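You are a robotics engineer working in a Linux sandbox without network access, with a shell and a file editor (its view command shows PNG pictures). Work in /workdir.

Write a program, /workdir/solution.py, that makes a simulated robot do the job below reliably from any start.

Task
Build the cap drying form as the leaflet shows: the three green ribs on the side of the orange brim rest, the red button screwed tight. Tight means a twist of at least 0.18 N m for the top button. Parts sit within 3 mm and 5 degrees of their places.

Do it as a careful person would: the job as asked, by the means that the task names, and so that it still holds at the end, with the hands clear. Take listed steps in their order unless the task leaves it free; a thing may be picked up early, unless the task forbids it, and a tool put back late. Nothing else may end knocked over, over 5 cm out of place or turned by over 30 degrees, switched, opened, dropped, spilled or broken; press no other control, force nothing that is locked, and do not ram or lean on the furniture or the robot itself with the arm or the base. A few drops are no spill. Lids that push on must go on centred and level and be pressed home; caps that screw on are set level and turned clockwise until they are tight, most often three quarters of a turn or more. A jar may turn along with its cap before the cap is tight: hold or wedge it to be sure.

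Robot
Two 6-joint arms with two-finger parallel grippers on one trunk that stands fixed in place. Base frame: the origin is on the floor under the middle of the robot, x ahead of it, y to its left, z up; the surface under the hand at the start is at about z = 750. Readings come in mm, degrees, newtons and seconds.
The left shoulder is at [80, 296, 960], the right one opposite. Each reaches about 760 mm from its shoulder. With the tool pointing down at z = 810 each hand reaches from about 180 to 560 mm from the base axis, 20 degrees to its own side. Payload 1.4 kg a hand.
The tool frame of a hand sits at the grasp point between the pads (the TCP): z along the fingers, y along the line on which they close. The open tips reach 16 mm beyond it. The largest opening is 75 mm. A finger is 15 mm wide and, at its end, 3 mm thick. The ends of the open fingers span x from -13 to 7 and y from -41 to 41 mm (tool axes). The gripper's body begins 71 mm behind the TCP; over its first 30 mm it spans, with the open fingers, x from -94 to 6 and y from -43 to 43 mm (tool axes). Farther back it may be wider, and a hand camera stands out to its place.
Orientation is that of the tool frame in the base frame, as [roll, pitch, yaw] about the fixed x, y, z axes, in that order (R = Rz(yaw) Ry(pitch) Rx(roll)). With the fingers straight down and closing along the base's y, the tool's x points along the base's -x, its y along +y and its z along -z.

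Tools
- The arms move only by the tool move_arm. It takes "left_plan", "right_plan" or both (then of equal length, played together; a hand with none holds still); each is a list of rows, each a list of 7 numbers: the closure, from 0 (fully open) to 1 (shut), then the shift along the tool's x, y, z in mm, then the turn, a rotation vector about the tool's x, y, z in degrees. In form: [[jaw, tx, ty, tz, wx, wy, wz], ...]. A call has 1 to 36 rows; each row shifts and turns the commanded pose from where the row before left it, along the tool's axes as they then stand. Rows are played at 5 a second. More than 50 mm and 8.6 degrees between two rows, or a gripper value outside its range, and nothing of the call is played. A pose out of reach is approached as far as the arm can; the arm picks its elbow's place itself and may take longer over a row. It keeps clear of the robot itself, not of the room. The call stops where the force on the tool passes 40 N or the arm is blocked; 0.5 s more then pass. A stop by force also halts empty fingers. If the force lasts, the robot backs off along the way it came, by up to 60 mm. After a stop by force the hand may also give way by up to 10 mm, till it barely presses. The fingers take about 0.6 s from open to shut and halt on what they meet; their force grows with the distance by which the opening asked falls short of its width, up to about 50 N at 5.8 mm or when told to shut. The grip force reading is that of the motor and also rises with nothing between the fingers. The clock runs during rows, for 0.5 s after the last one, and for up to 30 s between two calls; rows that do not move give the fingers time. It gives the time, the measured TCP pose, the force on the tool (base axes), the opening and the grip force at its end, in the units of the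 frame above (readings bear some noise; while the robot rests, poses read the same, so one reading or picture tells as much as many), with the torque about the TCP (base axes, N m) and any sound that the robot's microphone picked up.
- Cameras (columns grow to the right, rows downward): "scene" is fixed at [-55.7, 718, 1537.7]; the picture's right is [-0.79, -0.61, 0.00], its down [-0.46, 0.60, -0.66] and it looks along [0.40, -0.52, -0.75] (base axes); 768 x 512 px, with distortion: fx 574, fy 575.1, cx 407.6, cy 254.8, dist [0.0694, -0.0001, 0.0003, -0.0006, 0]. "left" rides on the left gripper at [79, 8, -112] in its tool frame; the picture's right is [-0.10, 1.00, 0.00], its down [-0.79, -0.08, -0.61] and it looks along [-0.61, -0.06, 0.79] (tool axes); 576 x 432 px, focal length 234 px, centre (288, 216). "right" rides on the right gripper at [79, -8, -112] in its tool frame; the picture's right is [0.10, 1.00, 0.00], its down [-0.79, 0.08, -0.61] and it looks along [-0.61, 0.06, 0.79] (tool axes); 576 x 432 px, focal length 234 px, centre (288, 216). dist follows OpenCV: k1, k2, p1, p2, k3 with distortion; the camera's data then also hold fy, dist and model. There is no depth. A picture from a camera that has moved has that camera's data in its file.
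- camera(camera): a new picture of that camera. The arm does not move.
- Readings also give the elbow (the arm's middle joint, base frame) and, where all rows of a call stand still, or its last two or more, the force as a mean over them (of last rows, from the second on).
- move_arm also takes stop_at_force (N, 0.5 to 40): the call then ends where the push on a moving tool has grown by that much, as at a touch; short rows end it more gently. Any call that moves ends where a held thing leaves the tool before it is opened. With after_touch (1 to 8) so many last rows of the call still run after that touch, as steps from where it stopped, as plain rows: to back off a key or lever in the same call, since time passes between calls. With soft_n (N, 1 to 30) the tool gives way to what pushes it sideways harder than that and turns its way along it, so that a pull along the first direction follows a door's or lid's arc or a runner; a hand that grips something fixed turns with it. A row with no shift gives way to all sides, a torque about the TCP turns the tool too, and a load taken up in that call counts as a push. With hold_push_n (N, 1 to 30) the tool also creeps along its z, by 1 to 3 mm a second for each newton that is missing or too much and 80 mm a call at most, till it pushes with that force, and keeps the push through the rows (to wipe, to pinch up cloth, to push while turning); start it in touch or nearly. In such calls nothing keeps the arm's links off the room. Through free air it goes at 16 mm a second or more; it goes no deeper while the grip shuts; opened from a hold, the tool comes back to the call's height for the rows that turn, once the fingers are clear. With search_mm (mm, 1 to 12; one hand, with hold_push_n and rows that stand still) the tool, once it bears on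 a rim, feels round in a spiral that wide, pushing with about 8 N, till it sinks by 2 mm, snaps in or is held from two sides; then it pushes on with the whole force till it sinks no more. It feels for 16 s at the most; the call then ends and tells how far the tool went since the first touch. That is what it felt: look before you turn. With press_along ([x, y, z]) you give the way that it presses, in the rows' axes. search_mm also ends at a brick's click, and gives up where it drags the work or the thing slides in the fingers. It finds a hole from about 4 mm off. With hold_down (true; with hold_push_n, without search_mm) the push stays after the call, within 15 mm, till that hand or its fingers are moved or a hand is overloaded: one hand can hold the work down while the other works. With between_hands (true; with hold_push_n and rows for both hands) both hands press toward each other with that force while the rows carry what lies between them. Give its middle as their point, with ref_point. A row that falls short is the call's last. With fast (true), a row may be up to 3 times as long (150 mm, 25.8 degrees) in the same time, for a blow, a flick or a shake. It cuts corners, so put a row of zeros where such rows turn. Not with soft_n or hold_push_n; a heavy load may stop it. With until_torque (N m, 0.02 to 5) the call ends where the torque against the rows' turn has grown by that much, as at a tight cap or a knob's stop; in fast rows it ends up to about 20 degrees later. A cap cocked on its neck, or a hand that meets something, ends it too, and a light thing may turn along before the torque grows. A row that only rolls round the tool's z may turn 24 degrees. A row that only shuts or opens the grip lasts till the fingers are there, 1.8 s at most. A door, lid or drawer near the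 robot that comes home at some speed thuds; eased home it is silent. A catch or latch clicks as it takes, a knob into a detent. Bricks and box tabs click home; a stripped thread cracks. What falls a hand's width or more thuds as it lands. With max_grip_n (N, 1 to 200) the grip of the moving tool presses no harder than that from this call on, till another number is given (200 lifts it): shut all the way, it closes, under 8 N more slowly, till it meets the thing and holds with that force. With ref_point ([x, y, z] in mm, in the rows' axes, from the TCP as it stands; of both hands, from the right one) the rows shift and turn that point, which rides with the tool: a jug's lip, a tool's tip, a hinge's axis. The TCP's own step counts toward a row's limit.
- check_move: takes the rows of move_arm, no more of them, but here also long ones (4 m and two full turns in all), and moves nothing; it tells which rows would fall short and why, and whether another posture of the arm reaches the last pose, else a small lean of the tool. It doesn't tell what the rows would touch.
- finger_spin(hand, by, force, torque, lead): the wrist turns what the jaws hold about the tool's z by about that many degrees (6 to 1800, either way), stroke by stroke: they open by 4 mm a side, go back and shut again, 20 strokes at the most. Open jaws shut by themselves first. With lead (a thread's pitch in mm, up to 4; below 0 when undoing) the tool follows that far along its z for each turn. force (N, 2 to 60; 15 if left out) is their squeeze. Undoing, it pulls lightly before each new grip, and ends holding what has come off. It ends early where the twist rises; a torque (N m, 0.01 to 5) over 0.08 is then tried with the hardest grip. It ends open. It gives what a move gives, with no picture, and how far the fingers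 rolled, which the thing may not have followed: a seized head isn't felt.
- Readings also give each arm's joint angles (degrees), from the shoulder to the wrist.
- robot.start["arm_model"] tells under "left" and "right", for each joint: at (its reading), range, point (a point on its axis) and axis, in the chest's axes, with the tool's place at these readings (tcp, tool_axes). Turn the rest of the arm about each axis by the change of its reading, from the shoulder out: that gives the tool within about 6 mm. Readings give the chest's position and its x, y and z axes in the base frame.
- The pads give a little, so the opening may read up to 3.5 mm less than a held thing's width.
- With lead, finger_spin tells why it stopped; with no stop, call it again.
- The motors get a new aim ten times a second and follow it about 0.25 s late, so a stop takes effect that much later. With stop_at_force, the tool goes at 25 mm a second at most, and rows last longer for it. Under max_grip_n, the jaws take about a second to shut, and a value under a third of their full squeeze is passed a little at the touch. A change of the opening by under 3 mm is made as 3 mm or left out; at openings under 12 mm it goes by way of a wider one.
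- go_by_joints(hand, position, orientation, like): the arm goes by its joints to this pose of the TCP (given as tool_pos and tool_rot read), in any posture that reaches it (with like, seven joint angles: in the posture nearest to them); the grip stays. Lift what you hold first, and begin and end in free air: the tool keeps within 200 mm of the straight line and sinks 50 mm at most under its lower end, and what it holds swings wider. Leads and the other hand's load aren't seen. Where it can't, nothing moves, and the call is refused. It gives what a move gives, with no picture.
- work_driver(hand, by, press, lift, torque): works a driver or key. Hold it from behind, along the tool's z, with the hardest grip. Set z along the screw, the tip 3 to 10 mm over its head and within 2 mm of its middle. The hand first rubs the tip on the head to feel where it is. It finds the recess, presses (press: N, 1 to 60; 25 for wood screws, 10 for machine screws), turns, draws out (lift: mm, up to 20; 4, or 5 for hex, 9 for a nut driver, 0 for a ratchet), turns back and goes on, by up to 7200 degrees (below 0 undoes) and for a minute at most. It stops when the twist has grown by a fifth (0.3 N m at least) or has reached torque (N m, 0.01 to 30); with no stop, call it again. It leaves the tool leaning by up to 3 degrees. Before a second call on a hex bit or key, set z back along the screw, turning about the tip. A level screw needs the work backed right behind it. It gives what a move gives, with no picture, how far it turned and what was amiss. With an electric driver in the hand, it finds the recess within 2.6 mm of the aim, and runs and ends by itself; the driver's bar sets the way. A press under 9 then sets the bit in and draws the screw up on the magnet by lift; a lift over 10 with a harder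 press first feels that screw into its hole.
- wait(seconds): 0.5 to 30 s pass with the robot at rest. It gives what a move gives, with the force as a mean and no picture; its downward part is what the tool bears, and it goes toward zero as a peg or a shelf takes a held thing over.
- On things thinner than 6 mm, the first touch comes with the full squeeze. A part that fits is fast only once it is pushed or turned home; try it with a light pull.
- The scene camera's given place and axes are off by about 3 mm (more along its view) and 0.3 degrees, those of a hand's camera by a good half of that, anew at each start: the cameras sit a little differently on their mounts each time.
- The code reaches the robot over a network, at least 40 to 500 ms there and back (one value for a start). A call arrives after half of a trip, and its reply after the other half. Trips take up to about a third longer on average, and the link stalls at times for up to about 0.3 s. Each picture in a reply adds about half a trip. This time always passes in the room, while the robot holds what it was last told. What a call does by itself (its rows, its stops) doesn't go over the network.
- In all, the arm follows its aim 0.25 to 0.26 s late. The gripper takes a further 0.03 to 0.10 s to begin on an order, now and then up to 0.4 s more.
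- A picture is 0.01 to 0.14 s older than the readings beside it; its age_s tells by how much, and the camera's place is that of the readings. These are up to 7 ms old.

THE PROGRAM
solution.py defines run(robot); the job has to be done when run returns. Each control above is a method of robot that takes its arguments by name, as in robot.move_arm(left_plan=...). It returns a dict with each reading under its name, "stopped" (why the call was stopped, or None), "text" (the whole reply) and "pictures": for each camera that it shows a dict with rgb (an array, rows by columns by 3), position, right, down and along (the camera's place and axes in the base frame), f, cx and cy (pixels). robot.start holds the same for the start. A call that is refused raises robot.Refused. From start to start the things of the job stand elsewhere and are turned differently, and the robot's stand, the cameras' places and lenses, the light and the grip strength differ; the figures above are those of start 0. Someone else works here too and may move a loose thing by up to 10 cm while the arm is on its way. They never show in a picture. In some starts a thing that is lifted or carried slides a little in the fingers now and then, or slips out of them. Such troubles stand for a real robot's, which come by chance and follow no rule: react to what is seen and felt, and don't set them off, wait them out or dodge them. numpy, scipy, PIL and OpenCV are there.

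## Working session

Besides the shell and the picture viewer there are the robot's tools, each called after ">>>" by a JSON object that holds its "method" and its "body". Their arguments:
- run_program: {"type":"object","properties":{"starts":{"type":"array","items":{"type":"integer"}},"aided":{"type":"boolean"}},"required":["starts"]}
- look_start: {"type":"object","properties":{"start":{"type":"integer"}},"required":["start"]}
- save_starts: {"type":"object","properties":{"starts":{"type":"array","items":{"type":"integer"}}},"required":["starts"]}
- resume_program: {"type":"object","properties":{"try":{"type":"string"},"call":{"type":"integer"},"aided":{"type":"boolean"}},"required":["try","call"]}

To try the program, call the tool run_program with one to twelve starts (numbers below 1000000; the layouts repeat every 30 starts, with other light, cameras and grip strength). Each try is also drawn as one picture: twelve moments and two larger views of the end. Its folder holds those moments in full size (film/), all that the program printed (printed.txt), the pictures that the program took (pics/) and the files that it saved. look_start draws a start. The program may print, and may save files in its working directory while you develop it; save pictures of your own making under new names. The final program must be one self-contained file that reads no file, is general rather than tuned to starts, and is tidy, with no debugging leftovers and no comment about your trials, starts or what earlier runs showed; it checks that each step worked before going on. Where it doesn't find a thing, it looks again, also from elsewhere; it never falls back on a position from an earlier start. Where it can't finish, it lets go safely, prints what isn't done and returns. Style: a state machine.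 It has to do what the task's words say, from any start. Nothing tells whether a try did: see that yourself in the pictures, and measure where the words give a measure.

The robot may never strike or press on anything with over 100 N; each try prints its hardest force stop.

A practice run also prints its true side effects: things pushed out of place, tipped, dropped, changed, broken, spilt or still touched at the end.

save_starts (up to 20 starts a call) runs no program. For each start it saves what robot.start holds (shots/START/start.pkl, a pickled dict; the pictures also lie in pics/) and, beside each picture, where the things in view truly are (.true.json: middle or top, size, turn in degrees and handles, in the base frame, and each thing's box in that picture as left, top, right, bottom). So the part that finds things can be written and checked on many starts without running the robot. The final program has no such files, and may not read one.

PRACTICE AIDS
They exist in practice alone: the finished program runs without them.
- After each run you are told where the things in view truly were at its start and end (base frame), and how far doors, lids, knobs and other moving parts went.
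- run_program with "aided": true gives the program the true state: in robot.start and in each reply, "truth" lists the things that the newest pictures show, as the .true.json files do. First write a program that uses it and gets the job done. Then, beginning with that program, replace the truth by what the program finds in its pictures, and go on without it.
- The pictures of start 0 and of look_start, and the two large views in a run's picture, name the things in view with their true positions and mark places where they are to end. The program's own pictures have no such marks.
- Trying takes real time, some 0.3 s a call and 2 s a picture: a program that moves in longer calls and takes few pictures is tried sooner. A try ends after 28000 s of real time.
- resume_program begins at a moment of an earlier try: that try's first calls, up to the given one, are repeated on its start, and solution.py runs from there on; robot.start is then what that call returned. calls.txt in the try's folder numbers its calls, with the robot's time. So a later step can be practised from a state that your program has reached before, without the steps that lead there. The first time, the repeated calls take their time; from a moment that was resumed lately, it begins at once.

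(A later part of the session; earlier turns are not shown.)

View /workdir/v/m0.png

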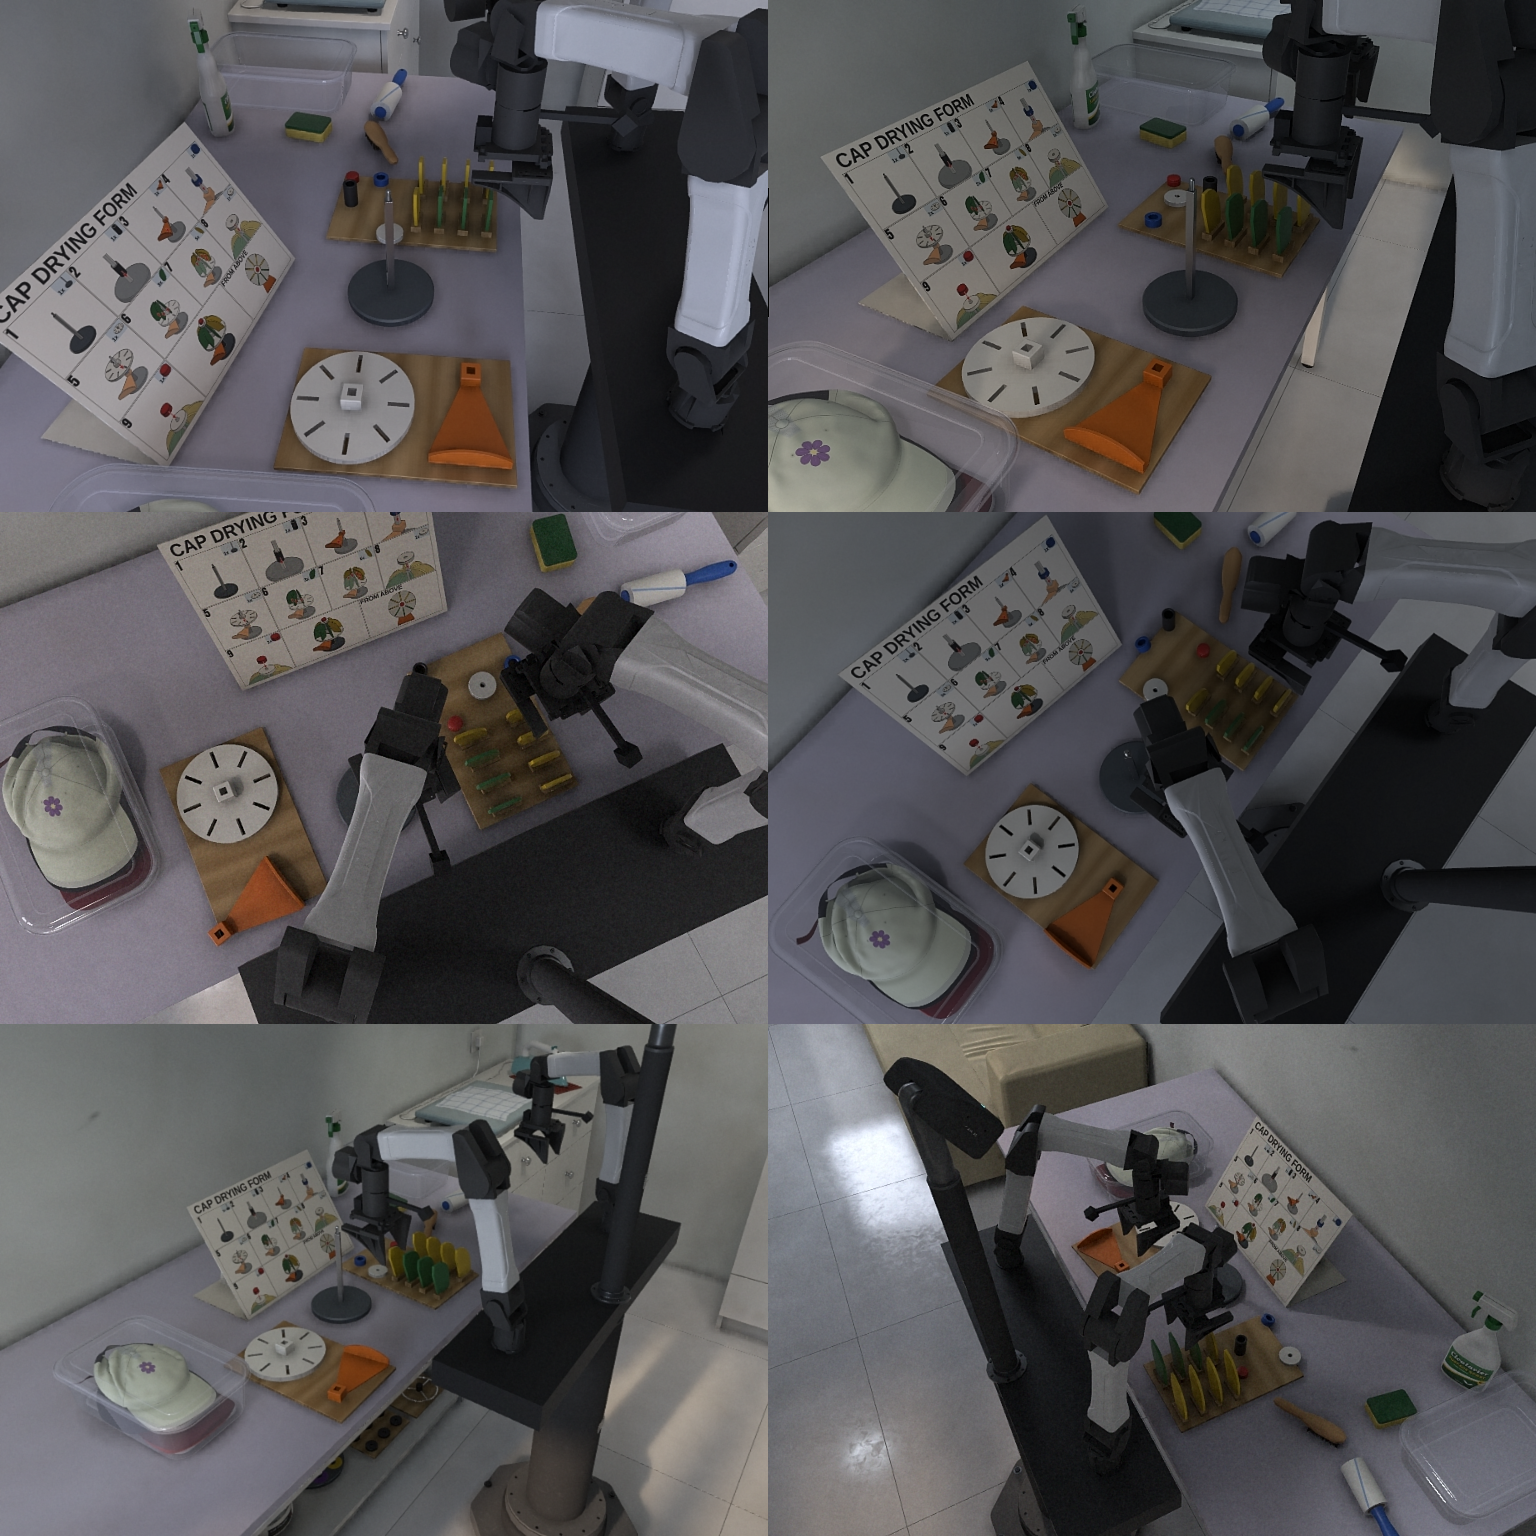

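View /workdir/v/m1.png

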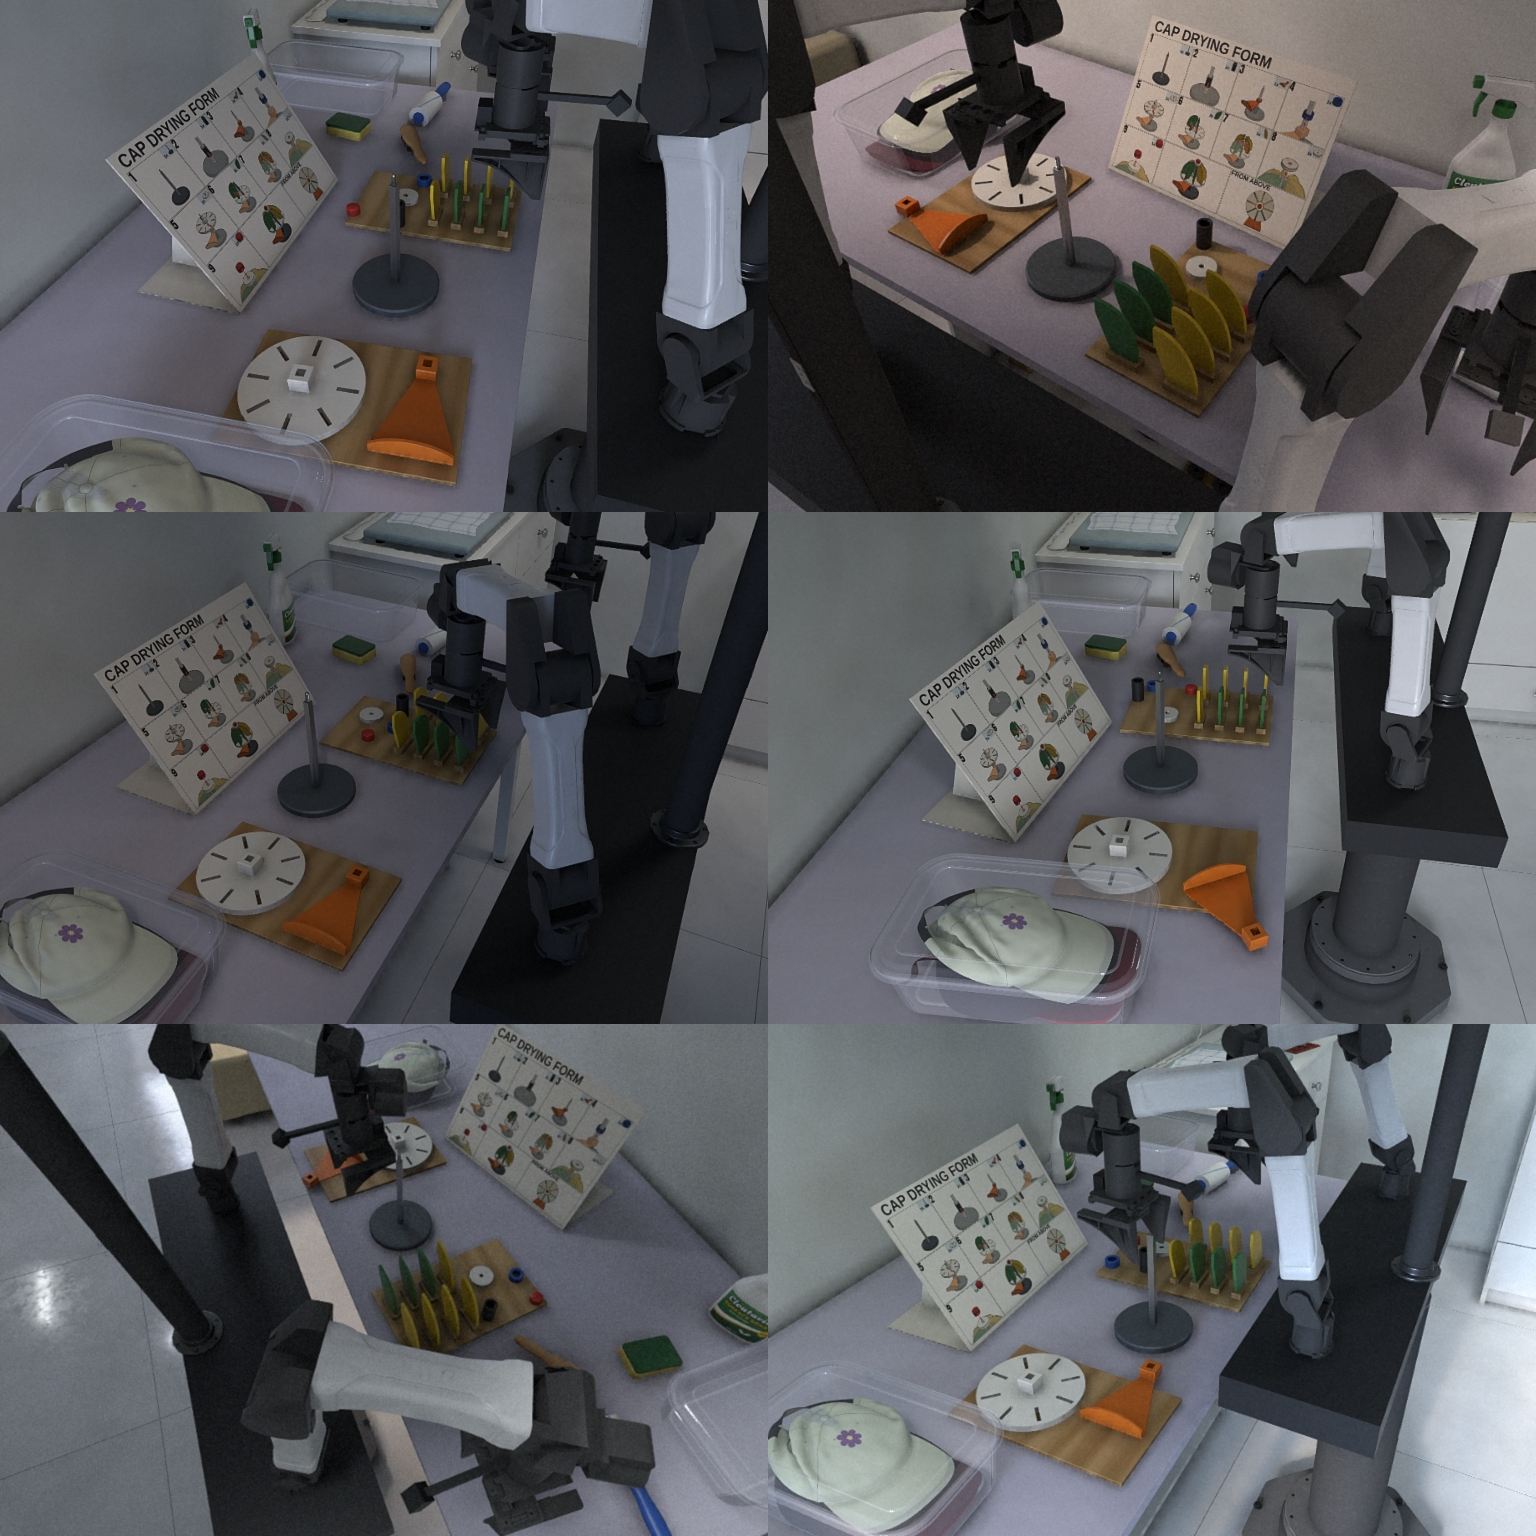

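>>> {"method": "look_start", "body": {"start": 1}}

```text
clock: 0.0
left_tool_pos: [262.3, 73.2, 1008.2]
left_tool_rot: [-179.1, 0.1, 179.8]
left_force: [-0.5, 0.0, 0.7]
left_torque: [-0.03, 0.03, 0.02]
left_gripper_width: 75.0
left_finger_force: 0.1
left_joint angles: [42.3, 13.6, 0.0, 82.9, 82.8, 89.3, 42.1]
left_elbow: [121.0, 244.8, 1217.1]
right_tool_pos: [277.9, -186.3, 1010.5]
right_tool_rot: [179.1, 0.5, 180.0]
right_force: [0.2, 0.4, 0.3]
right_torque: [0.02, -0.02, 0.01]
right_gripper_width: 75.0
right_finger_force: 0.2
right_joint angles: [23.1, 2.5, 0.0, 95.0, 81.7, 89.4, 23.2]
right_elbow: [89.0, -288.0, 1224.1]
chest position: [0.1, -0.1, 960.3]
chest axes: [[1.0, -0.0002, 0.0], [0.0002, 1.0, 0.0], [0.0, 0.0, 1.0]]
pictures: runs/003_start1/pics/000_scene.png, runs/003_start1/pics/000_right.png, runs/003_start1/pics/000_left.png
```

```bash
cd /workdir; python3 - <<'E'
import json,glob
for s in [0,1,5,8,17]:
    T={}
    for c in ['scene','left','right']:
        for t in json.load(open(f'/workdir/shots/{s}/pics/000_{c}.true.json'))['things']:
            T[(t['name'],tuple(t['centre']))]=t
    print(s)
    for t in T.values(): print('  ',{k:v for k,v in t.items() if k!='box'})
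E
```

```text
0
   {'name': 'form foot', 'centre': [432.0, 265.0, 864.0], 'size': [150.0, 150.0, 227.0], 'yaw': 105.0, 'tilt': 0, 'foot_top_z': [750.0, 977.0]}
   {'name': 'long sleeve', 'centre': [529.0, 4.0, 783.0], 'size': [28.0, 27.0, 50.0], 'yaw': -164.0, 'tilt': 0, 'foot_top_z': [758.0, 808.0]}
   {'name': 'brim rest', 'centre': [319.0, 512.0, 775.0], 'size': [112.0, 153.0, 34.0], 'yaw': 179.0, 'tilt': 0, 'foot_top_z': [758.0, 792.0]}
   {'name': 'short collar', 'centre': [564.0, 65.0, 766.0], 'size': [32.0, 30.0, 16.0], 'yaw': -89.0, 'tilt': 0, 'foot_top_z': [758.0, 774.0]}
   {'name': 'band plate', 'centre': [488.0, 508.0, 776.0], 'size': [178.0, 178.0, 36.0], 'yaw': -91.0, 'tilt': 0, 'foot_top_z': [758.0, 794.0]}
   {'name': 'crown disc', 'centre': [476.0, 112.0, 763.0], 'size': [52.0, 51.0, 10.0], 'yaw': -1.0, 'tilt': 0, 'foot_top_z': [758.0, 768.0]}
   {'name': 'green rib', 'centre': [279.0, 85.0, 811.0], 'size': [71.0, 6.0, 104.0], 'yaw': -89.0, 'tilt': 0, 'foot_top_z': [759.0, 863.0]}
   {'name': 'green rib', 'centre': [324.0, 86.0, 811.0], 'size': [71.0, 6.0, 104.0], 'yaw': -89.0, 'tilt': 0, 'foot_top_z': [759.0, 863.0]}
   {'name': 'green rib', 'centre': [369.0, 86.0, 811.0], 'size': [71.0, 6.0, 104.0], 'yaw': -89.0, 'tilt': 0, 'foot_top_z': [759.0, 863.0]}
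   {'name': 'yellow rib', 'centre': [414.0, 87.0, 811.0], 'size': [71.0, 6.0, 104.0], 'yaw': -89.0, 'tilt': 0, 'foot_top_z': [759.0, 863.0]}
   {'name': 'yellow rib', 'centre': [281.0, -15.0, 811.0], 'size': [71.0, 6.0, 104.0], 'yaw': -89.0, 'tilt': 0, 'foot_top_z': [759.0, 863.0]}
   {'name': 'yellow rib', 'centre': [326.0, -14.0, 811.0], 'size': [71.0, 6.0, 104.0], 'yaw': -89.0, 'tilt': 0, 'foot_top_z': [759.0, 863.0]}
   {'name': 'yellow rib', 'centre': [371.0, -14.0, 811.0], 'size': [71.0, 6.0, 104.0], 'yaw': -89.0, 'tilt': 0, 'foot_top_z': [759.0, 863.0]}
   {'name': 'yellow rib', 'centre': [416.0, -13.0, 811.0], 'size': [71.0, 6.0, 104.0], 'yaw': -89.0, 'tilt': 0, 'foot_top_z': [759.0, 863.0]}
   {'name': 'top button', 'centre': [471.0, -49.0, 767.0], 'size': [28.0, 28.0, 18.0], 'yaw': 110.0, 'tilt': 0, 'foot_top_z': [758.0, 776.0]}
   {'name': 'rib board', 'centre': [422.0, 36.0, 760.0], 'size': [200.0, 325.0, 21.0], 'yaw': -89.0, 'tilt': 0, 'foot_top_z': [750.0, 771.0]}
1
   {'name': 'form foot', 'centre': [480.0, 56.0, 864.0], 'size': [150.0, 150.0, 227.0], 'yaw': 16.0, 'tilt': 0, 'foot_top_z': [750.0, 977.0]}
   {'name': 'long sleeve', 'centre': [592.0, -176.0, 783.0], 'size': [28.0, 27.0, 50.0], 'yaw': 48.0, 'tilt': 0, 'foot_top_z': [758.0, 808.0]}
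   {'name': 'brim rest', 'centre': [335.0, 284.0, 775.0], 'size': [112.0, 153.0, 34.0], 'yaw': -178.0, 'tilt': 0, 'foot_top_z': [758.0, 792.0]}
   {'name': 'short collar', 'centre': [542.0, -251.0, 766.0], 'size': [32.0, 30.0, 16.0], 'yaw': -96.0, 'tilt': 0, 'foot_top_z': [758.0, 774.0]}
   {'name': 'band plate', 'centre': [504.0, 288.0, 776.0], 'size': [178.0, 178.0, 36.0], 'yaw': -88.0, 'tilt': 0, 'foot_top_z': [758.0, 794.0]}
   {'name': 'crown disc', 'centre': [501.0, -87.0, 763.0], 'size': [52.0, 51.0, 10.0], 'yaw': 16.0, 'tilt': 0, 'foot_top_z': [758.0, 768.0]}
   {'name': 'green rib', 'centre': [318.0, -119.0, 811.0], 'size': [71.0, 6.0, 104.0], 'yaw': -90.0, 'tilt': 0, 'foot_top_z': [759.0, 863.0]}
   {'name': 'green rib', 'centre': [363.0, -119.0, 811.0], 'size': [71.0, 6.0, 104.0], 'yaw': -90.0, 'tilt': 0, 'foot_top_z': [759.0, 863.0]}
   {'name': 'green rib', 'centre': [408.0, -119.0, 811.0], 'size': [71.0, 6.0, 104.0], 'yaw': -90.0, 'tilt': 0, 'foot_top_z': [759.0, 863.0]}
   {'name': 'yellow rib', 'centre': [453.0, -119.0, 811.0], 'size': [71.0, 6.0, 104.0], 'yaw': -90.0, 'tilt': 0, 'foot_top_z': [759.0, 863.0]}
   {'name': 'yellow rib', 'centre': [318.0, -219.0, 811.0], 'size': [71.0, 6.0, 104.0], 'yaw': -90.0, 'tilt': 0, 'foot_top_z': [759.0, 863.0]}
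   {'name': 'yellow rib', 'centre': [363.0, -219.0, 811.0], 'size': [71.0, 6.0, 104.0], 'yaw': -90.0, 'tilt': 0, 'foot_top_z': [759.0, 863.0]}
   {'name': 'yellow rib', 'centre': [408.0, -219.0, 811.0], 'size': [71.0, 6.0, 104.0], 'yaw': -90.0, 'tilt': 0, 'foot_top_z': [759.0, 863.0]}
   {'name': 'yellow rib', 'centre': [453.0, -219.0, 811.0], 'size': [71.0, 6.0, 104.0], 'yaw': -90.0, 'tilt': 0, 'foot_top_z': [759.0, 863.0]}
   {'name': 'top button', 'centre': [603.0, -252.0, 767.0], 'size': [28.0, 28.0, 18.0], 'yaw': -90.0, 'tilt': 0, 'foot_top_z': [758.0, 776.0]}
   {'name': 'rib board', 'centre': [460.0, -170.0, 760.0], 'size': [200.0, 325.0, 21.0], 'yaw': -90.0, 'tilt': 0, 'foot_top_z': [750.0, 771.0]}
5
   {'name': 'form foot', 'centre': [529.0, 275.0, 864.0], 'size': [150.0, 150.0, 227.0], 'yaw': 116.0, 'tilt': 0, 'foot_top_z': [750.0, 977.0]}
   {'name': 'long sleeve', 'centre': [527.0, 36.0, 783.0], 'size': [28.0, 27.0, 50.0], 'yaw': -134.0, 'tilt': 0, 'foot_top_z': [758.0, 808.0]}
   {'name': 'brim rest', 'centre': [335.0, 483.0, 775.0], 'size': [112.0, 153.0, 34.0], 'yaw': 11.0, 'tilt': 0, 'foot_top_z': [758.0, 792.0]}
   {'name': 'short collar', 'centre': [608.0, 93.0, 766.0], 'size': [32.0, 30.0, 16.0], 'yaw': -68.0, 'tilt': 0, 'foot_top_z': [758.0, 774.0]}
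   {'name': 'band plate', 'centre': [505.0, 502.0, 776.0], 'size': [178.0, 178.0, 36.0], 'yaw': -88.0, 'tilt': 0, 'foot_top_z': [758.0, 794.0]}
   {'name': 'crown disc', 'centre': [540.0, 105.0, 763.0], 'size': [52.0, 51.0, 10.0], 'yaw': 57.0, 'tilt': 0, 'foot_top_z': [758.0, 768.0]}
   {'name': 'green rib', 'centre': [344.0, 105.0, 811.0], 'size': [71.0, 6.0, 104.0], 'yaw': -93.0, 'tilt': 0, 'foot_top_z': [759.0, 863.0]}
   {'name': 'green rib', 'centre': [389.0, 103.0, 811.0], 'size': [71.0, 6.0, 104.0], 'yaw': -93.0, 'tilt': 0, 'foot_top_z': [759.0, 863.0]}
   {'name': 'green rib', 'centre': [434.0, 100.0, 811.0], 'size': [71.0, 6.0, 104.0], 'yaw': -93.0, 'tilt': 0, 'foot_top_z': [759.0, 863.0]}
   {'name': 'yellow rib', 'centre': [479.0, 97.0, 811.0], 'size': [71.0, 6.0, 104.0], 'yaw': -93.0, 'tilt': 0, 'foot_top_z': [759.0, 863.0]}
   {'name': 'yellow rib', 'centre': [339.0, 5.0, 811.0], 'size': [71.0, 6.0, 104.0], 'yaw': -93.0, 'tilt': 0, 'foot_top_z': [759.0, 863.0]}
   {'name': 'yellow rib', 'centre': [383.0, 3.0, 811.0], 'size': [71.0, 6.0, 104.0], 'yaw': -93.0, 'tilt': 0, 'foot_top_z': [759.0, 863.0]}
   {'name': 'yellow rib', 'centre': [428.0, 0.0, 811.0], 'size': [71.0, 6.0, 104.0], 'yaw': -93.0, 'tilt': 0, 'foot_top_z': [759.0, 863.0]}
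   {'name': 'yellow rib', 'centre': [473.0, -2.0, 811.0], 'size': [71.0, 6.0, 104.0], 'yaw': -93.0, 'tilt': 0, 'foot_top_z': [759.0, 863.0]}
   {'name': 'top button', 'centre': [577.0, -28.0, 767.0], 'size': [28.0, 28.0, 18.0], 'yaw': 175.0, 'tilt': 0, 'foot_top_z': [758.0, 776.0]}
   {'name': 'plate board', 'centre': [436.0, 500.0, 754.0], 'size': [200.0, 325.0, 8.0], 'yaw': -88.0, 'tilt': 0, 'foot_top_z': [750.0, 758.0]}
8
   {'name': 'form foot', 'centre': [430.0, 216.0, 864.0], 'size': [150.0, 150.0, 227.0], 'yaw': 84.0, 'tilt': 0, 'foot_top_z': [750.0, 977.0]}
   {'name': 'long sleeve', 'centre': [603.0, 62.0, 783.0], 'size': [28.0, 27.0, 50.0], 'yaw': -90.0, 'tilt': 0, 'foot_top_z': [758.0, 808.0]}
   {'name': 'brim rest', 'centre': [386.0, 494.0, 775.0], 'size': [112.0, 153.0, 34.0], 'yaw': 2.0, 'tilt': 0, 'foot_top_z': [758.0, 792.0]}
   {'name': 'short collar', 'centre': [578.0, -74.0, 766.0], 'size': [32.0, 30.0, 16.0], 'yaw': 138.0, 'tilt': 0, 'foot_top_z': [758.0, 774.0]}
   {'name': 'band plate', 'centre': [561.0, 451.0, 776.0], 'size': [178.0, 178.0, 36.0], 'yaw': -89.0, 'tilt': 0, 'foot_top_z': [758.0, 794.0]}
   {'name': 'crown disc', 'centre': [546.0, 31.0, 763.0], 'size': [52.0, 51.0, 10.0], 'yaw': 4.0, 'tilt': 0, 'foot_top_z': [758.0, 768.0]}
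   {'name': 'green rib', 'centre': [318.0, 31.0, 811.0], 'size': [71.0, 6.0, 104.0], 'yaw': -90.0, 'tilt': 0, 'foot_top_z': [759.0, 863.0]}
   {'name': 'green rib', 'centre': [363.0, 31.0, 811.0], 'size': [71.0, 6.0, 104.0], 'yaw': -90.0, 'tilt': 0, 'foot_top_z': [759.0, 863.0]}
   {'name': 'green rib', 'centre': [408.0, 31.0, 811.0], 'size': [71.0, 6.0, 104.0], 'yaw': -90.0, 'tilt': 0, 'foot_top_z': [759.0, 863.0]}
   {'name': 'yellow rib', 'centre': [453.0, 31.0, 811.0], 'size': [71.0, 6.0, 104.0], 'yaw': -90.0, 'tilt': 0, 'foot_top_z': [759.0, 863.0]}
   {'name': 'yellow rib', 'centre': [318.0, -69.0, 811.0], 'size': [71.0, 6.0, 104.0], 'yaw': -90.0, 'tilt': 0, 'foot_top_z': [759.0, 863.0]}
   {'name': 'yellow rib', 'centre': [363.0, -69.0, 811.0], 'size': [71.0, 6.0, 104.0], 'yaw': -90.0, 'tilt': 0, 'foot_top_z': [759.0, 863.0]}
   {'name': 'yellow rib', 'centre': [408.0, -69.0, 811.0], 'size': [71.0, 6.0, 104.0], 'yaw': -90.0, 'tilt': 0, 'foot_top_z': [759.0, 863.0]}
   {'name': 'yellow rib', 'centre': [453.0, -69.0, 811.0], 'size': [71.0, 6.0, 104.0], 'yaw': -90.0, 'tilt': 0, 'foot_top_z': [759.0, 863.0]}
   {'name': 'top button', 'centre': [492.0, -84.0, 767.0], 'size': [28.0, 28.0, 18.0], 'yaw': 60.0, 'tilt': 0, 'foot_top_z': [758.0, 776.0]}
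   {'name': 'lint roller', 'centre': [565.0, -458.0, 776.0], 'size': [213.0, 30.0, 29.0], 'yaw': 82.0, 'tilt': 0, 'foot_top_z': [762.0, 790.0], 'handles': [[557.0, -514.0, 776.0]]}
17
   {'name': 'form foot', 'centre': [555.0, 190.0, 864.0], 'size': [150.0, 150.0, 227.0], 'yaw': 7.0, 'tilt': 0, 'foot_top_z': [750.0, 977.0]}
   {'name': 'long sleeve', 'centre': [502.0, 15.0, 783.0], 'size': [28.0, 27.0, 50.0], 'yaw': -34.0, 'tilt': 0, 'foot_top_z': [758.0, 808.0]}
   {'name': 'brim rest', 'centre': [319.0, 529.0, 775.0], 'size': [112.0, 153.0, 34.0], 'yaw': 140.0, 'tilt': 0, 'foot_top_z': [758.0, 792.0]}
   {'name': 'short collar', 'centre': [550.0, 44.0, 766.0], 'size': [32.0, 30.0, 16.0], 'yaw': 11.0, 'tilt': 0, 'foot_top_z': [758.0, 774.0]}
   {'name': 'band plate', 'centre': [529.0, 450.0, 776.0], 'size': [178.0, 178.0, 36.0], 'yaw': -90.0, 'tilt': 0, 'foot_top_z': [758.0, 794.0]}
   {'name': 'crown disc', 'centre': [610.0, -52.0, 763.0], 'size': [52.0, 51.0, 10.0], 'yaw': 126.0, 'tilt': 0, 'foot_top_z': [758.0, 768.0]}
   {'name': 'green rib', 'centre': [312.0, 30.0, 811.0], 'size': [71.0, 6.0, 104.0], 'yaw': -88.0, 'tilt': 0, 'foot_top_z': [759.0, 863.0]}
   {'name': 'green rib', 'centre': [357.0, 32.0, 811.0], 'size': [71.0, 6.0, 104.0], 'yaw': -88.0, 'tilt': 0, 'foot_top_z': [759.0, 863.0]}
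   {'name': 'green rib', 'centre': [402.0, 34.0, 811.0], 'size': [71.0, 6.0, 104.0], 'yaw': -88.0, 'tilt': 0, 'foot_top_z': [759.0, 863.0]}
   {'name': 'yellow rib', 'centre': [447.0, 36.0, 811.0], 'size': [71.0, 6.0, 104.0], 'yaw': -88.0, 'tilt': 0, 'foot_top_z': [759.0, 863.0]}
   {'name': 'yellow rib', 'centre': [317.0, -70.0, 811.0], 'size': [71.0, 6.0, 104.0], 'yaw': -88.0, 'tilt': 0, 'foot_top_z': [759.0, 863.0]}
   {'name': 'yellow rib', 'centre': [362.0, -68.0, 811.0], 'size': [71.0, 6.0, 104.0], 'yaw': -88.0, 'tilt': 0, 'foot_top_z': [759.0, 863.0]}
   {'name': 'yellow rib', 'centre': [407.0, -66.0, 811.0], 'size': [71.0, 6.0, 104.0], 'yaw': -88.0, 'tilt': 0, 'foot_top_z': [759.0, 863.0]}
   {'name': 'yellow rib', 'centre': [452.0, -64.0, 811.0], 'size': [71.0, 6.0, 104.0], 'yaw': -88.0, 'tilt': 0, 'foot_top_z': [759.0, 863.0]}
   {'name': 'top button', 'centre': [517.0, -101.0, 767.0], 'size': [28.0, 28.0, 18.0], 'yaw': -161.0, 'tilt': 0, 'foot_top_z': [758.0, 776.0]}
   {'name': 'lint roller', 'centre': [565.0, -458.0, 776.0], 'size': [213.0, 30.0, 29.0], 'yaw': 82.0, 'tilt': 0, 'foot_top_z': [762.0, 790.0], 'handles': [[557.0, -514.0, 776.0]]}
```

View /workdir/runs/003_start1/pics/000_scene.png

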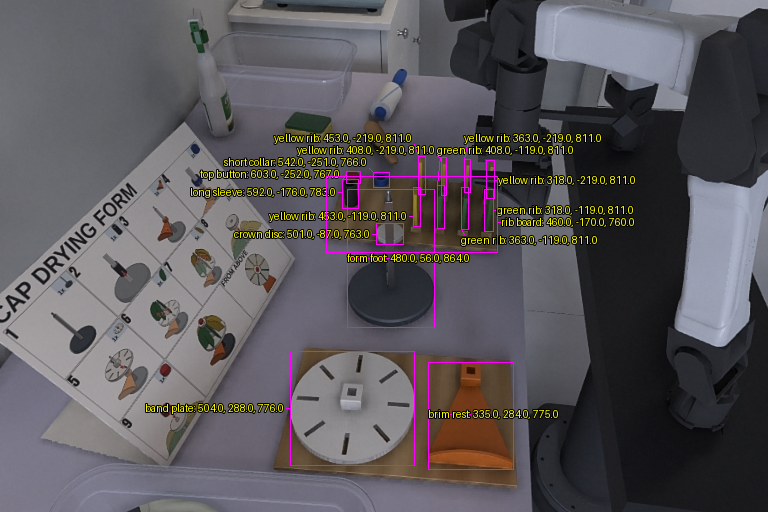

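```bash
cd /workdir; python3 -c "
import cv2, numpy as np
ims=[cv2.imread(f'shots/{s}/pics/000_{c}.png') for s in (1,4,8) for c in ('left','right')]
ims=[cv2.resize(i,None,fx=1.4,fy=1.4,interpolation=cv2.INTER_CUBIC) for i in ims]
cv2.imwrite(f'v/a.png',np.vstack([np.hstack(ims[0:2]),np.hstack(ims[2:4])]))
"
```

```text
(no output)
```

View /workdir/v/a.png

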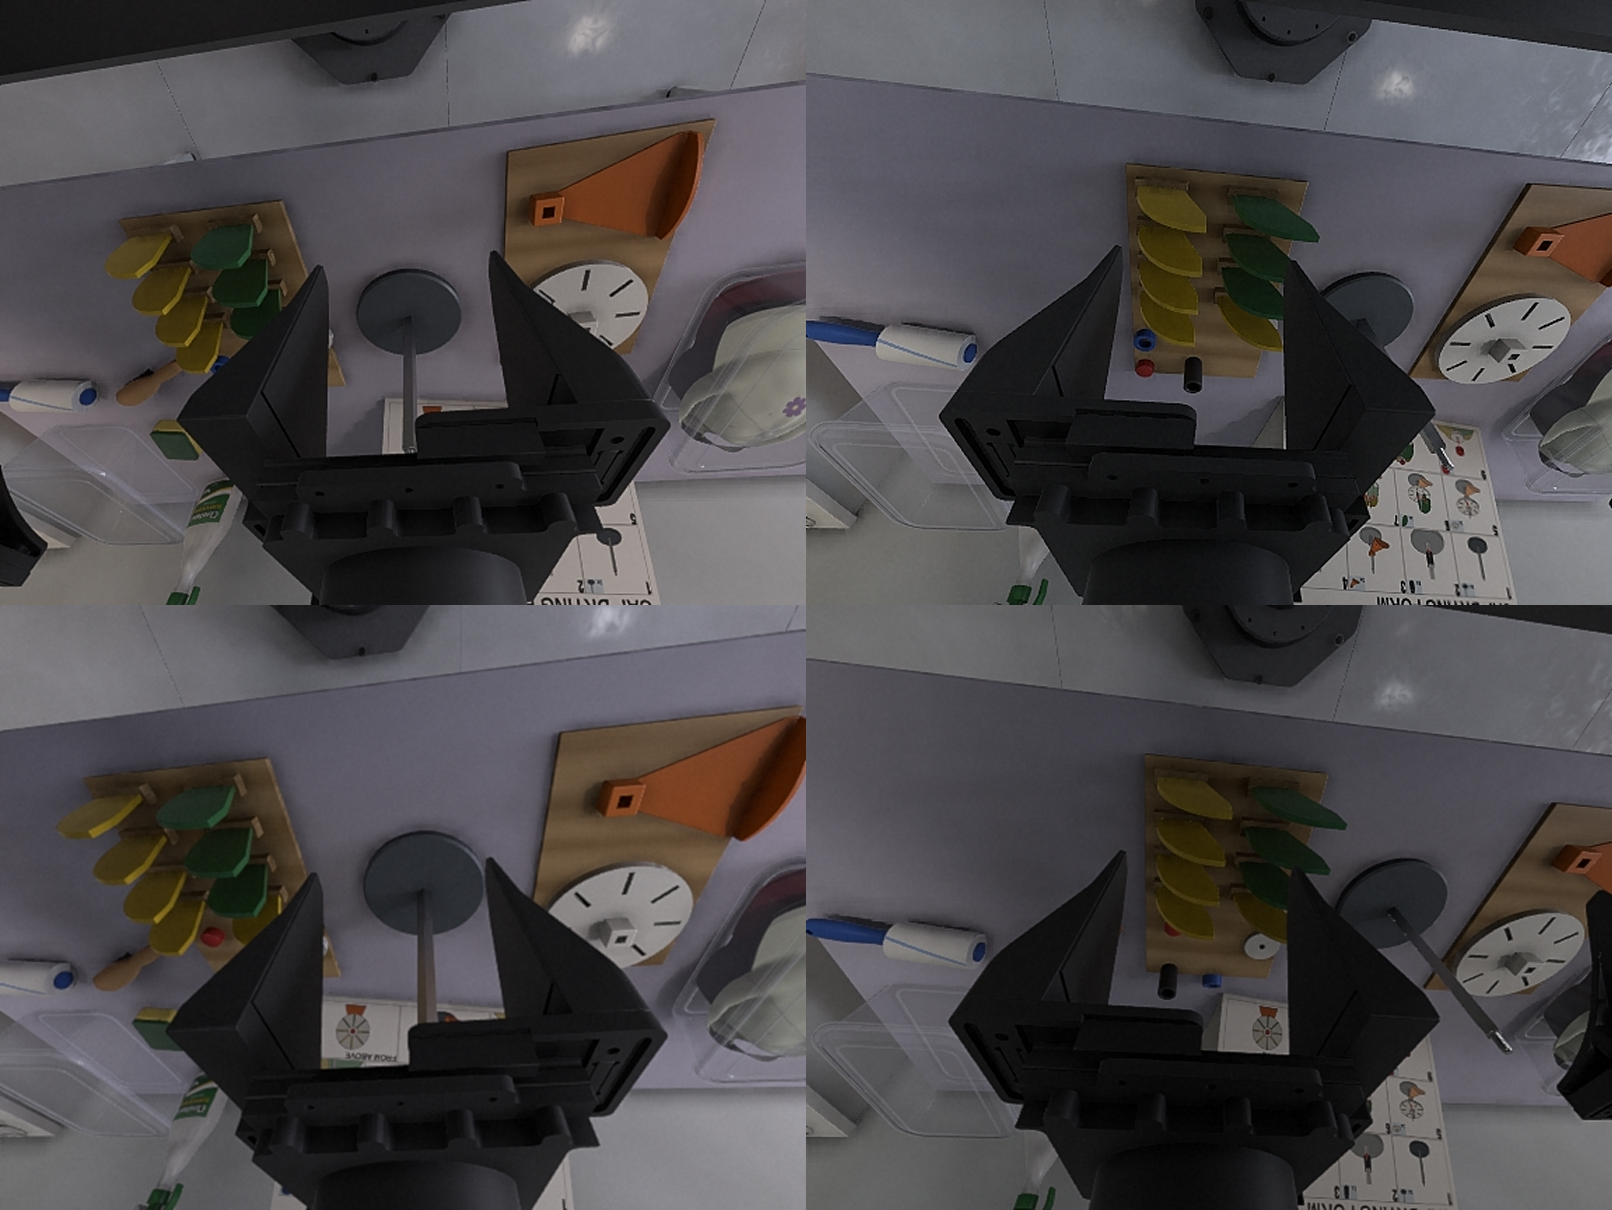

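```bash
cd /workdir; cat > kin0.py <<'E'
import numpy as np, pickle
from scipy.spatial.transform import Rotation as Rot
np.set_printoptions(precision=2,suppress=True,linewidth=200)
def fk(m,q):
    T=np.eye(4)
    for i in range(7):
        a=np.array(m['axis'][i]); 
        if not a.any(): continue
        a=a/np.linalg.norm(a)
        R=Rot.from_rotvec(a*np.radians(q[i]-m['at'][i])).as_matrix(); p=np.array(m['point'][i])
        A=np.eye(4);A[:3,:3]=R;A[:3,3]=p-R@p
        T=T@A
    E=np.eye(4);E[:3,:3]=np.array(m['tool_axes']).T;E[:3,3]=m['tcp']
    return T@E
def frames(m,q):
    T=np.eye(4);out=[]
    for i in range(7):
        a=np.array(m['axis'][i]); 
        if not a.any(): continue
        a=a/np.linalg.norm(a);p=np.array(m['point'][i])
        out.append((T[:3,:3]@p+T[:3,3],T[:3,:3]@a))
        R=Rot.from_rotvec(a*np.radians(q[i]-m['at'][i])).as_matrix()
        A=np.eye(4);A[:3,:3]=R;A[:3,3]=p-R@p
        T=T@A
    return out
if __name__=='__main__':
  for s in (0,1,5):
    d=pickle.load(open(f'shots/{s}/start.pkl','rb'))
    for h in ('left','right'):
        m=d['arm_model'][h]
        q=[0,0,0,90,90,90,0]
        print(h,m['range'])
        for p,a in frames(m,q): print('  ',p,a)
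        print(fk(m,q))
E
python3 kin0.py | head -60
```

```text
left [[-148.0, 173.0], [-88.0, 118.0], [0.0, 0.0], [2.0, 175.0], [-88.0, 88.0], [2.0, 178.0], [-118.0, 118.0]]
   [ 60.  300.  -40.9] [ 0.  0. -1.]
   [ 80.04 300.     0.  ] [0. 1. 0.]
   [ 80.02 300.   264.04] [0. 1. 0.]
   [325.03 300.   323.92] [ 0.  1. -0.]
   [364.49 300.01 250.  ] [ 1.  0. -0.]
   [324.97 300.02 214.71] [0. 0. 1.]
[[ -1.    -0.    -0.   280.93]
 [ -0.     1.    -0.   299.96]
 [  0.    -0.    -1.    83.67]
 [  0.     0.     0.     1.  ]]
right [[-148.0, 173.0], [-88.0, 118.0], [0.0, 0.0], [2.0, 175.0], [-88.0, 88.0], [2.0, 178.0], [-118.0, 118.0]]
   [  60.  -300.   -40.9] [0. 0. 1.]
   [  80.01 -299.98   -0.  ] [0. 1. 0.]
   [  79.97 -299.97  263.94] [0. 1. 0.]
   [ 325.02 -300.01  323.99] [ 0.  1. -0.]
   [ 364.55 -300.04  249.99] [-1.  0.  0.]
   [ 325.05 -299.99  214.67] [-0.  0. -1.]
[[  -1.      0.     -0.    281.02]
 [   0.      1.      0.   -300.01]
 [   0.      0.     -1.     83.69]
 [   0.      0.      0.      1.  ]]
left [[-148.0, 173.0], [-88.0, 118.0], [0.0, 0.0], [2.0, 175.0], [-88.0, 88.0], [2.0, 178.0], [-118.0, 118.0]]
   [ 60.  300.  -40.9] [ 0.  0. -1.]
   [ 80.03 299.98   0.  ] [0. 1. 0.]
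   [ 79.99 299.98 263.94] [ 0.  1. -0.]
   [325.   299.9  324.02] [ 0.  1. -0.]
   [364.47 299.99 249.94] [ 1. -0. -0.]
   [325.02 300.04 214.71] [ 0. -0.  1.]
[[ -1.    -0.    -0.   280.96]
 [ -0.     1.     0.   299.96]
 [  0.     0.    -1.    83.64]
 [  0.     0.     0.     1.  ]]
right [[-148.0, 173.0], [-88.0, 118.0], [0.0, 0.0], [2.0, 175.0], [-88.0, 88.0], [2.0, 178.0], [-118.0, 118.0]]
   [  60.  -300.   -40.9] [0. 0. 1.]
   [  80.02 -299.97    0.  ] [-0.  1.  0.]
   [  79.98 -299.96  264.05] [-0.  1. -0.]
   [ 325.   -300.    324.04] [-0.  1.  0.]
   [ 364.53 -300.04  249.99] [-1. -0.  0.]
   [ 325.04 -300.05  214.73] [-0.  0. -1.]
[[  -1.     -0.     -0.    281.01]
 [  -0.      1.      0.   -300.01]
 [   0.      0.     -1.     83.69]
 [   0.      0.      0.      1.  ]]
left [[-148.0, 173.0], [-88.0, 118.0], [0.0, 0.0], [2.0, 175.0], [-88.0, 88.0], [2.0, 178.0], [-118.0, 118.0]]
   [ 60.  300.  -40.9] [ 0.  0. -1.]
   [ 80.   299.99  -0.  ] [-0.  1.  0.]
   [ 80.03 299.94 264.02] [-0.  1. -0.]
   [324.97 299.96 323.96] [-0.  1. -0.]
   [364.52 300.03 250.  ] [ 1.  0. -0.]
   [325.   300.02 214.65] [-0. -0.  1.]
[[ -1.    -0.     0.   281.03]
 [ -0.     1.     0.   300.01]
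 [ -0.    -0.    -1.    83.73]
 [  0.     0.     0.     1.  ]]
right [[-148.0, 173.0], [-88.0, 118.0], [0.0, 0.0], [2.0, 175.0], [-88.0, 88.0], [2.0, 178.0], [-118.0, 118.0]]
   [  60.  -300.   -40.9] [0. 0. 1.]
   [  80.02 -300.02    0.  ] [0. 1. 0.]
   [  80.02 -299.92  263.98] [0. 1. 0.]
   [ 325.04 -300.02  323.99] [ 0.  1. -0.]
```

```bash
cd /workdir; cat > solution.py <<'E'
import numpy as np, time, pickle
from scipy.spatial.transform import Rotation as Rot
np.set_printoptions(precision=2,suppress=True,linewidth=200)
def pose(r,h):
    return np.array(r[h+'_tool_pos']), Rot.from_euler('xyz',r[h+'_tool_rot'],degrees=True).as_matrix()
def run(robot):
    print([a for a in dir(robot) if not a.startswith('_')])
    r=robot.start
    print(r.keys())
    def mv(rows,**k):
        t=time.time()
        r=robot.move_arm(left_plan=rows,**k)
        print(rows[0],len(rows),'->',r['clock'],r['left_tool_pos'],r['left_tool_rot'],r['left_force'],r['left_gripper_width'],list(r.get('pictures',{}).keys()),round(time.time()-t,2))
        return r
    r=mv([[0,0,0,-20,0,0,0]])
    print(r['text']); print(r.keys())
    for i in range(3): mv([[0,0,0,0,0,0,0]]*2)
    for i in range(6): mv([[0,0,1,0,0,0,0]])
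    for i in range(6): mv([[0,0,-1,0,0,0,0]])
    for i in range(6): mv([[0,1,0,0,0,0,0]])
    for i in range(6): mv([[0,-1,0,0,0,0,0]])
    for i in range(6): mv([[0,0,0,1,0,0,0]])
    for i in range(6): mv([[0,0,0,-1,0,0,0]])
    r=robot.wait(seconds=2); print(r['text'])
    r=robot.check_move(left_plan=[[0,-400,0,0,0,0,0]]); print(r)
    t=time.time(); r=robot.camera(camera='left'); print(time.time()-t,r['text'],r.keys())
    r=robot.go_by_joints(hand='left',position=[300,300,1030],orientation=[180,0,180]); print(r['text'])
    r=mv([[0,0,0,0,0,0,0]])
    r=mv([[1,0,0,0,0,0,0]]);print(r['text'])
    r=robot.camera(camera='left')
E
```

```text
(no output)
```

>>> {"method": "run_program", "body": {"starts": [1], "aided": true}}

```text
start 1: the program ran to its end; ended at 43 s after 47 calls; force stops 0; side effects: none; picture: runs/004_start1/film.png
truly, at the start (base frame, mm): form foot middle [480.0, 56.0, 864.0], turned 16.0 degrees; long sleeve middle [592.0, -176.0, 783.0], turned 48.0 degrees; brim rest middle [335.0, 284.0, 775.0], turned -178.0 degrees; short collar middle [542.0, -251.0, 766.0], turned -96.0 degrees; band plate middle [504.0, 288.0, 776.0], turned -88.0 degrees; crown disc middle [501.0, -87.0, 763.0], turned 16.0 degrees; green rib middle [318.0, -119.0, 811.0], turned -90.0 degrees; green rib middle [363.0, -119.0, 811.0], turned -90.0 degrees; green rib middle [408.0, -119.0, 811.0], turned -90.0 degrees; yellow rib middle [453.0, -119.0, 811.0], turned -90.0 degrees; yellow rib middle [318.0, -219.0, 811.0], turned -90.0 degrees; yellow rib middle [363.0, -219.0, 811.0], turned -90.0 degrees; yellow rib middle [408.0, -219.0, 811.0], turned -90.0 degrees; yellow rib middle [453.0, -219.0, 811.0], turned -90.0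 degrees; top button middle [603.0, -252.0, 767.0], turned -90.0 degrees; rib board middle [460.0, -170.0, 760.0], turned -90.0 degrees
truly, at the end (base frame, mm): form foot middle [480.0, 56.0, 864.0], turned 16.0 degrees; long sleeve middle [592.0, -176.0, 783.0], turned 48.0 degrees; brim rest middle [335.0, 284.0, 775.0], turned -178.0 degrees; short collar middle [542.0, -251.0, 766.0], turned -96.0 degrees; band plate middle [504.0, 288.0, 776.0], turned -88.0 degrees; crown disc middle [501.0, -87.0, 763.0], turned 16.0 degrees; green rib middle [318.0, -119.0, 811.0], turned -90.0 degrees; green rib middle [363.0, -119.0, 811.0], turned -90.0 degrees; green rib middle [408.0, -119.0, 811.0], turned -90.0 degrees; yellow rib middle [453.0, -119.0, 811.0], turned -90.0 degrees; yellow rib middle [318.0, -219.0, 811.0], turned -90.0 degrees; yellow rib middle [363.0, -219.0, 811.0], turned -90.0 degrees; yellow rib middle [408.0, -219.0, 811.0], turned -90.0 degrees; yellow rib middle [453.0, -219.0, 811.0], turned -90.0 degrees; top button middle [603.0, -252.0, 767.0], turned -90.0 degrees; plate board middle [435.0, 286.0, 754.0], turned -88.0 degrees
w rib', 'centre': [363.0, -219.0, 811.0], 'size': [71.0, 6.0, 104.0], 'yaw': -90.0, 'tilt': 0, 'foot_top_z': [759.0, 863.0]}, {'name': 'yellow rib', 'centre': [408.0, -219.0, 811.0], 'size': [71.0, 6.0, 104.0], 'yaw': -90.0, 'tilt': 0, 'foot_top_z': [759.0, 863.0]}, {'name': 'yellow rib', 'centre': [453.0, -219.0, 811.0], 'size': [71.0, 6.0, 104.0], 'yaw': -90.0, 'tilt': 0, 'foot_top_z': [759.0, 863.0]}, {'name': 'top button', 'centre': [603.0, -252.0, 767.0], 'size': [28.0, 28.0, 18.0], 'yaw': -90.0, 'tilt': 0, 'foot_top_z': [758.0, 776.0]}, {'name': 'rib board', 'centre': [460.0, -170.0, 760.0], 'size': [200.0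, 325.0, 21.0], 'yaw': -90.0, 'tilt': 0, 'foot_top_z': [750.0, 771.0]}], 'pictures': {}}
0.4258420467376709 taken dict_keys(['stopped', 'text', 'taken', 'truth', 'pictures'])
clock: 40.4
left_tool_pos: [303.7, 299.1, 1029.2]
left_tool_rot: [179.9, 0.1, -179.9]
left_force: [0.5, -0.8, 0.7]
left_torque: [0.0, -0.03, 0.05]
left_gripper_width: 75.0
left_finger_force: 0.1
left_joint angles: [0.2, 4.2, 0.0, 89.0, 86.7, 90.1, 0.3]
left_elbow: [99.1, 300.1, 1222.9]
right_tool_pos: [278.0, -186.1, 1010.5]
right_tool_rot: [179.1, 0.5, 180.0]
right_force: [-0.4, -0.3, 0.3]
right_torque: [0.02, 0.01, -0.01]
right_gripper_width: 75.0
right_finger_force: 0.2
right_joint angles: [23.1, 2.5, 0.0, 95.0, 81.7, 89.4, 23.2]
right_elbow: [89.0, -288.0, 1224.1]
chest position: [0.1, -0.1, 960.3]
chest axes: [[1.0, 0.0001, 0.0], [-0.0001, 1.0, 0.0], [0.0, 0.0, 1.0]]
[0, 0, 0, 0, 0, 0, 0] 1 -> 41.2 [303.4, 299.1, 1029.2] [179.9, 0.0, -179.9] [2.0, -0.8, 0.0] 75.0 [] 0.65
[1, 0, 0, 0, 0, 0, 0] 1 -> 42.5 [303.4, 299.0, 1029.2] [179.9, 0.0, -180.0] [1.0, -0.5, 1.2] 0.0 [] 0.96
clock: 42.5
left_tool_pos: [303.4, 299.0, 1029.2]
left_tool_rot: [179.9, 0.0, -180.0]
left_force: [1.0, -0.5, 1.2]
left_mean force: [1.33, -0.27, 0.52]
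left_torque: [0.0, 0.03, 0.0]
left_gripper_width: 0.0
left_finger_force: 44.7
left_joint angles: [0.3, 4.2, 0.0, 89.0, 86.8, 90.1, 0.3]
left_elbow: [99.1, 300.1, 1222.9]
right_tool_pos: [278.1, -186.3, 1010.5]
right_tool_rot: [179.1, 0.5, 179.9]
right_force: [-1.0, -0.5, 0.1]
right_mean force: [-0.21, -0.13, -0.09]
right_torque: [0.01, -0.02, -0.02]
right_gripper_width: 75.0
right_finger_force: 0.1
right_joint angles: [23.1, 2.5, 0.0, 95.0, 81.7, 89.4, 23.2]
right_elbow: [89.0, -288.0, 1224.1]
left joints allow a turn about the tool's z of: [120.0, -120.0]
chest position: [0.1, -0.1, 960.3]
chest axes: [[1.0, 0.0, 0.0], [0.0, 1.0, 0.0], [0.0, 0.0, 1.0]]
```

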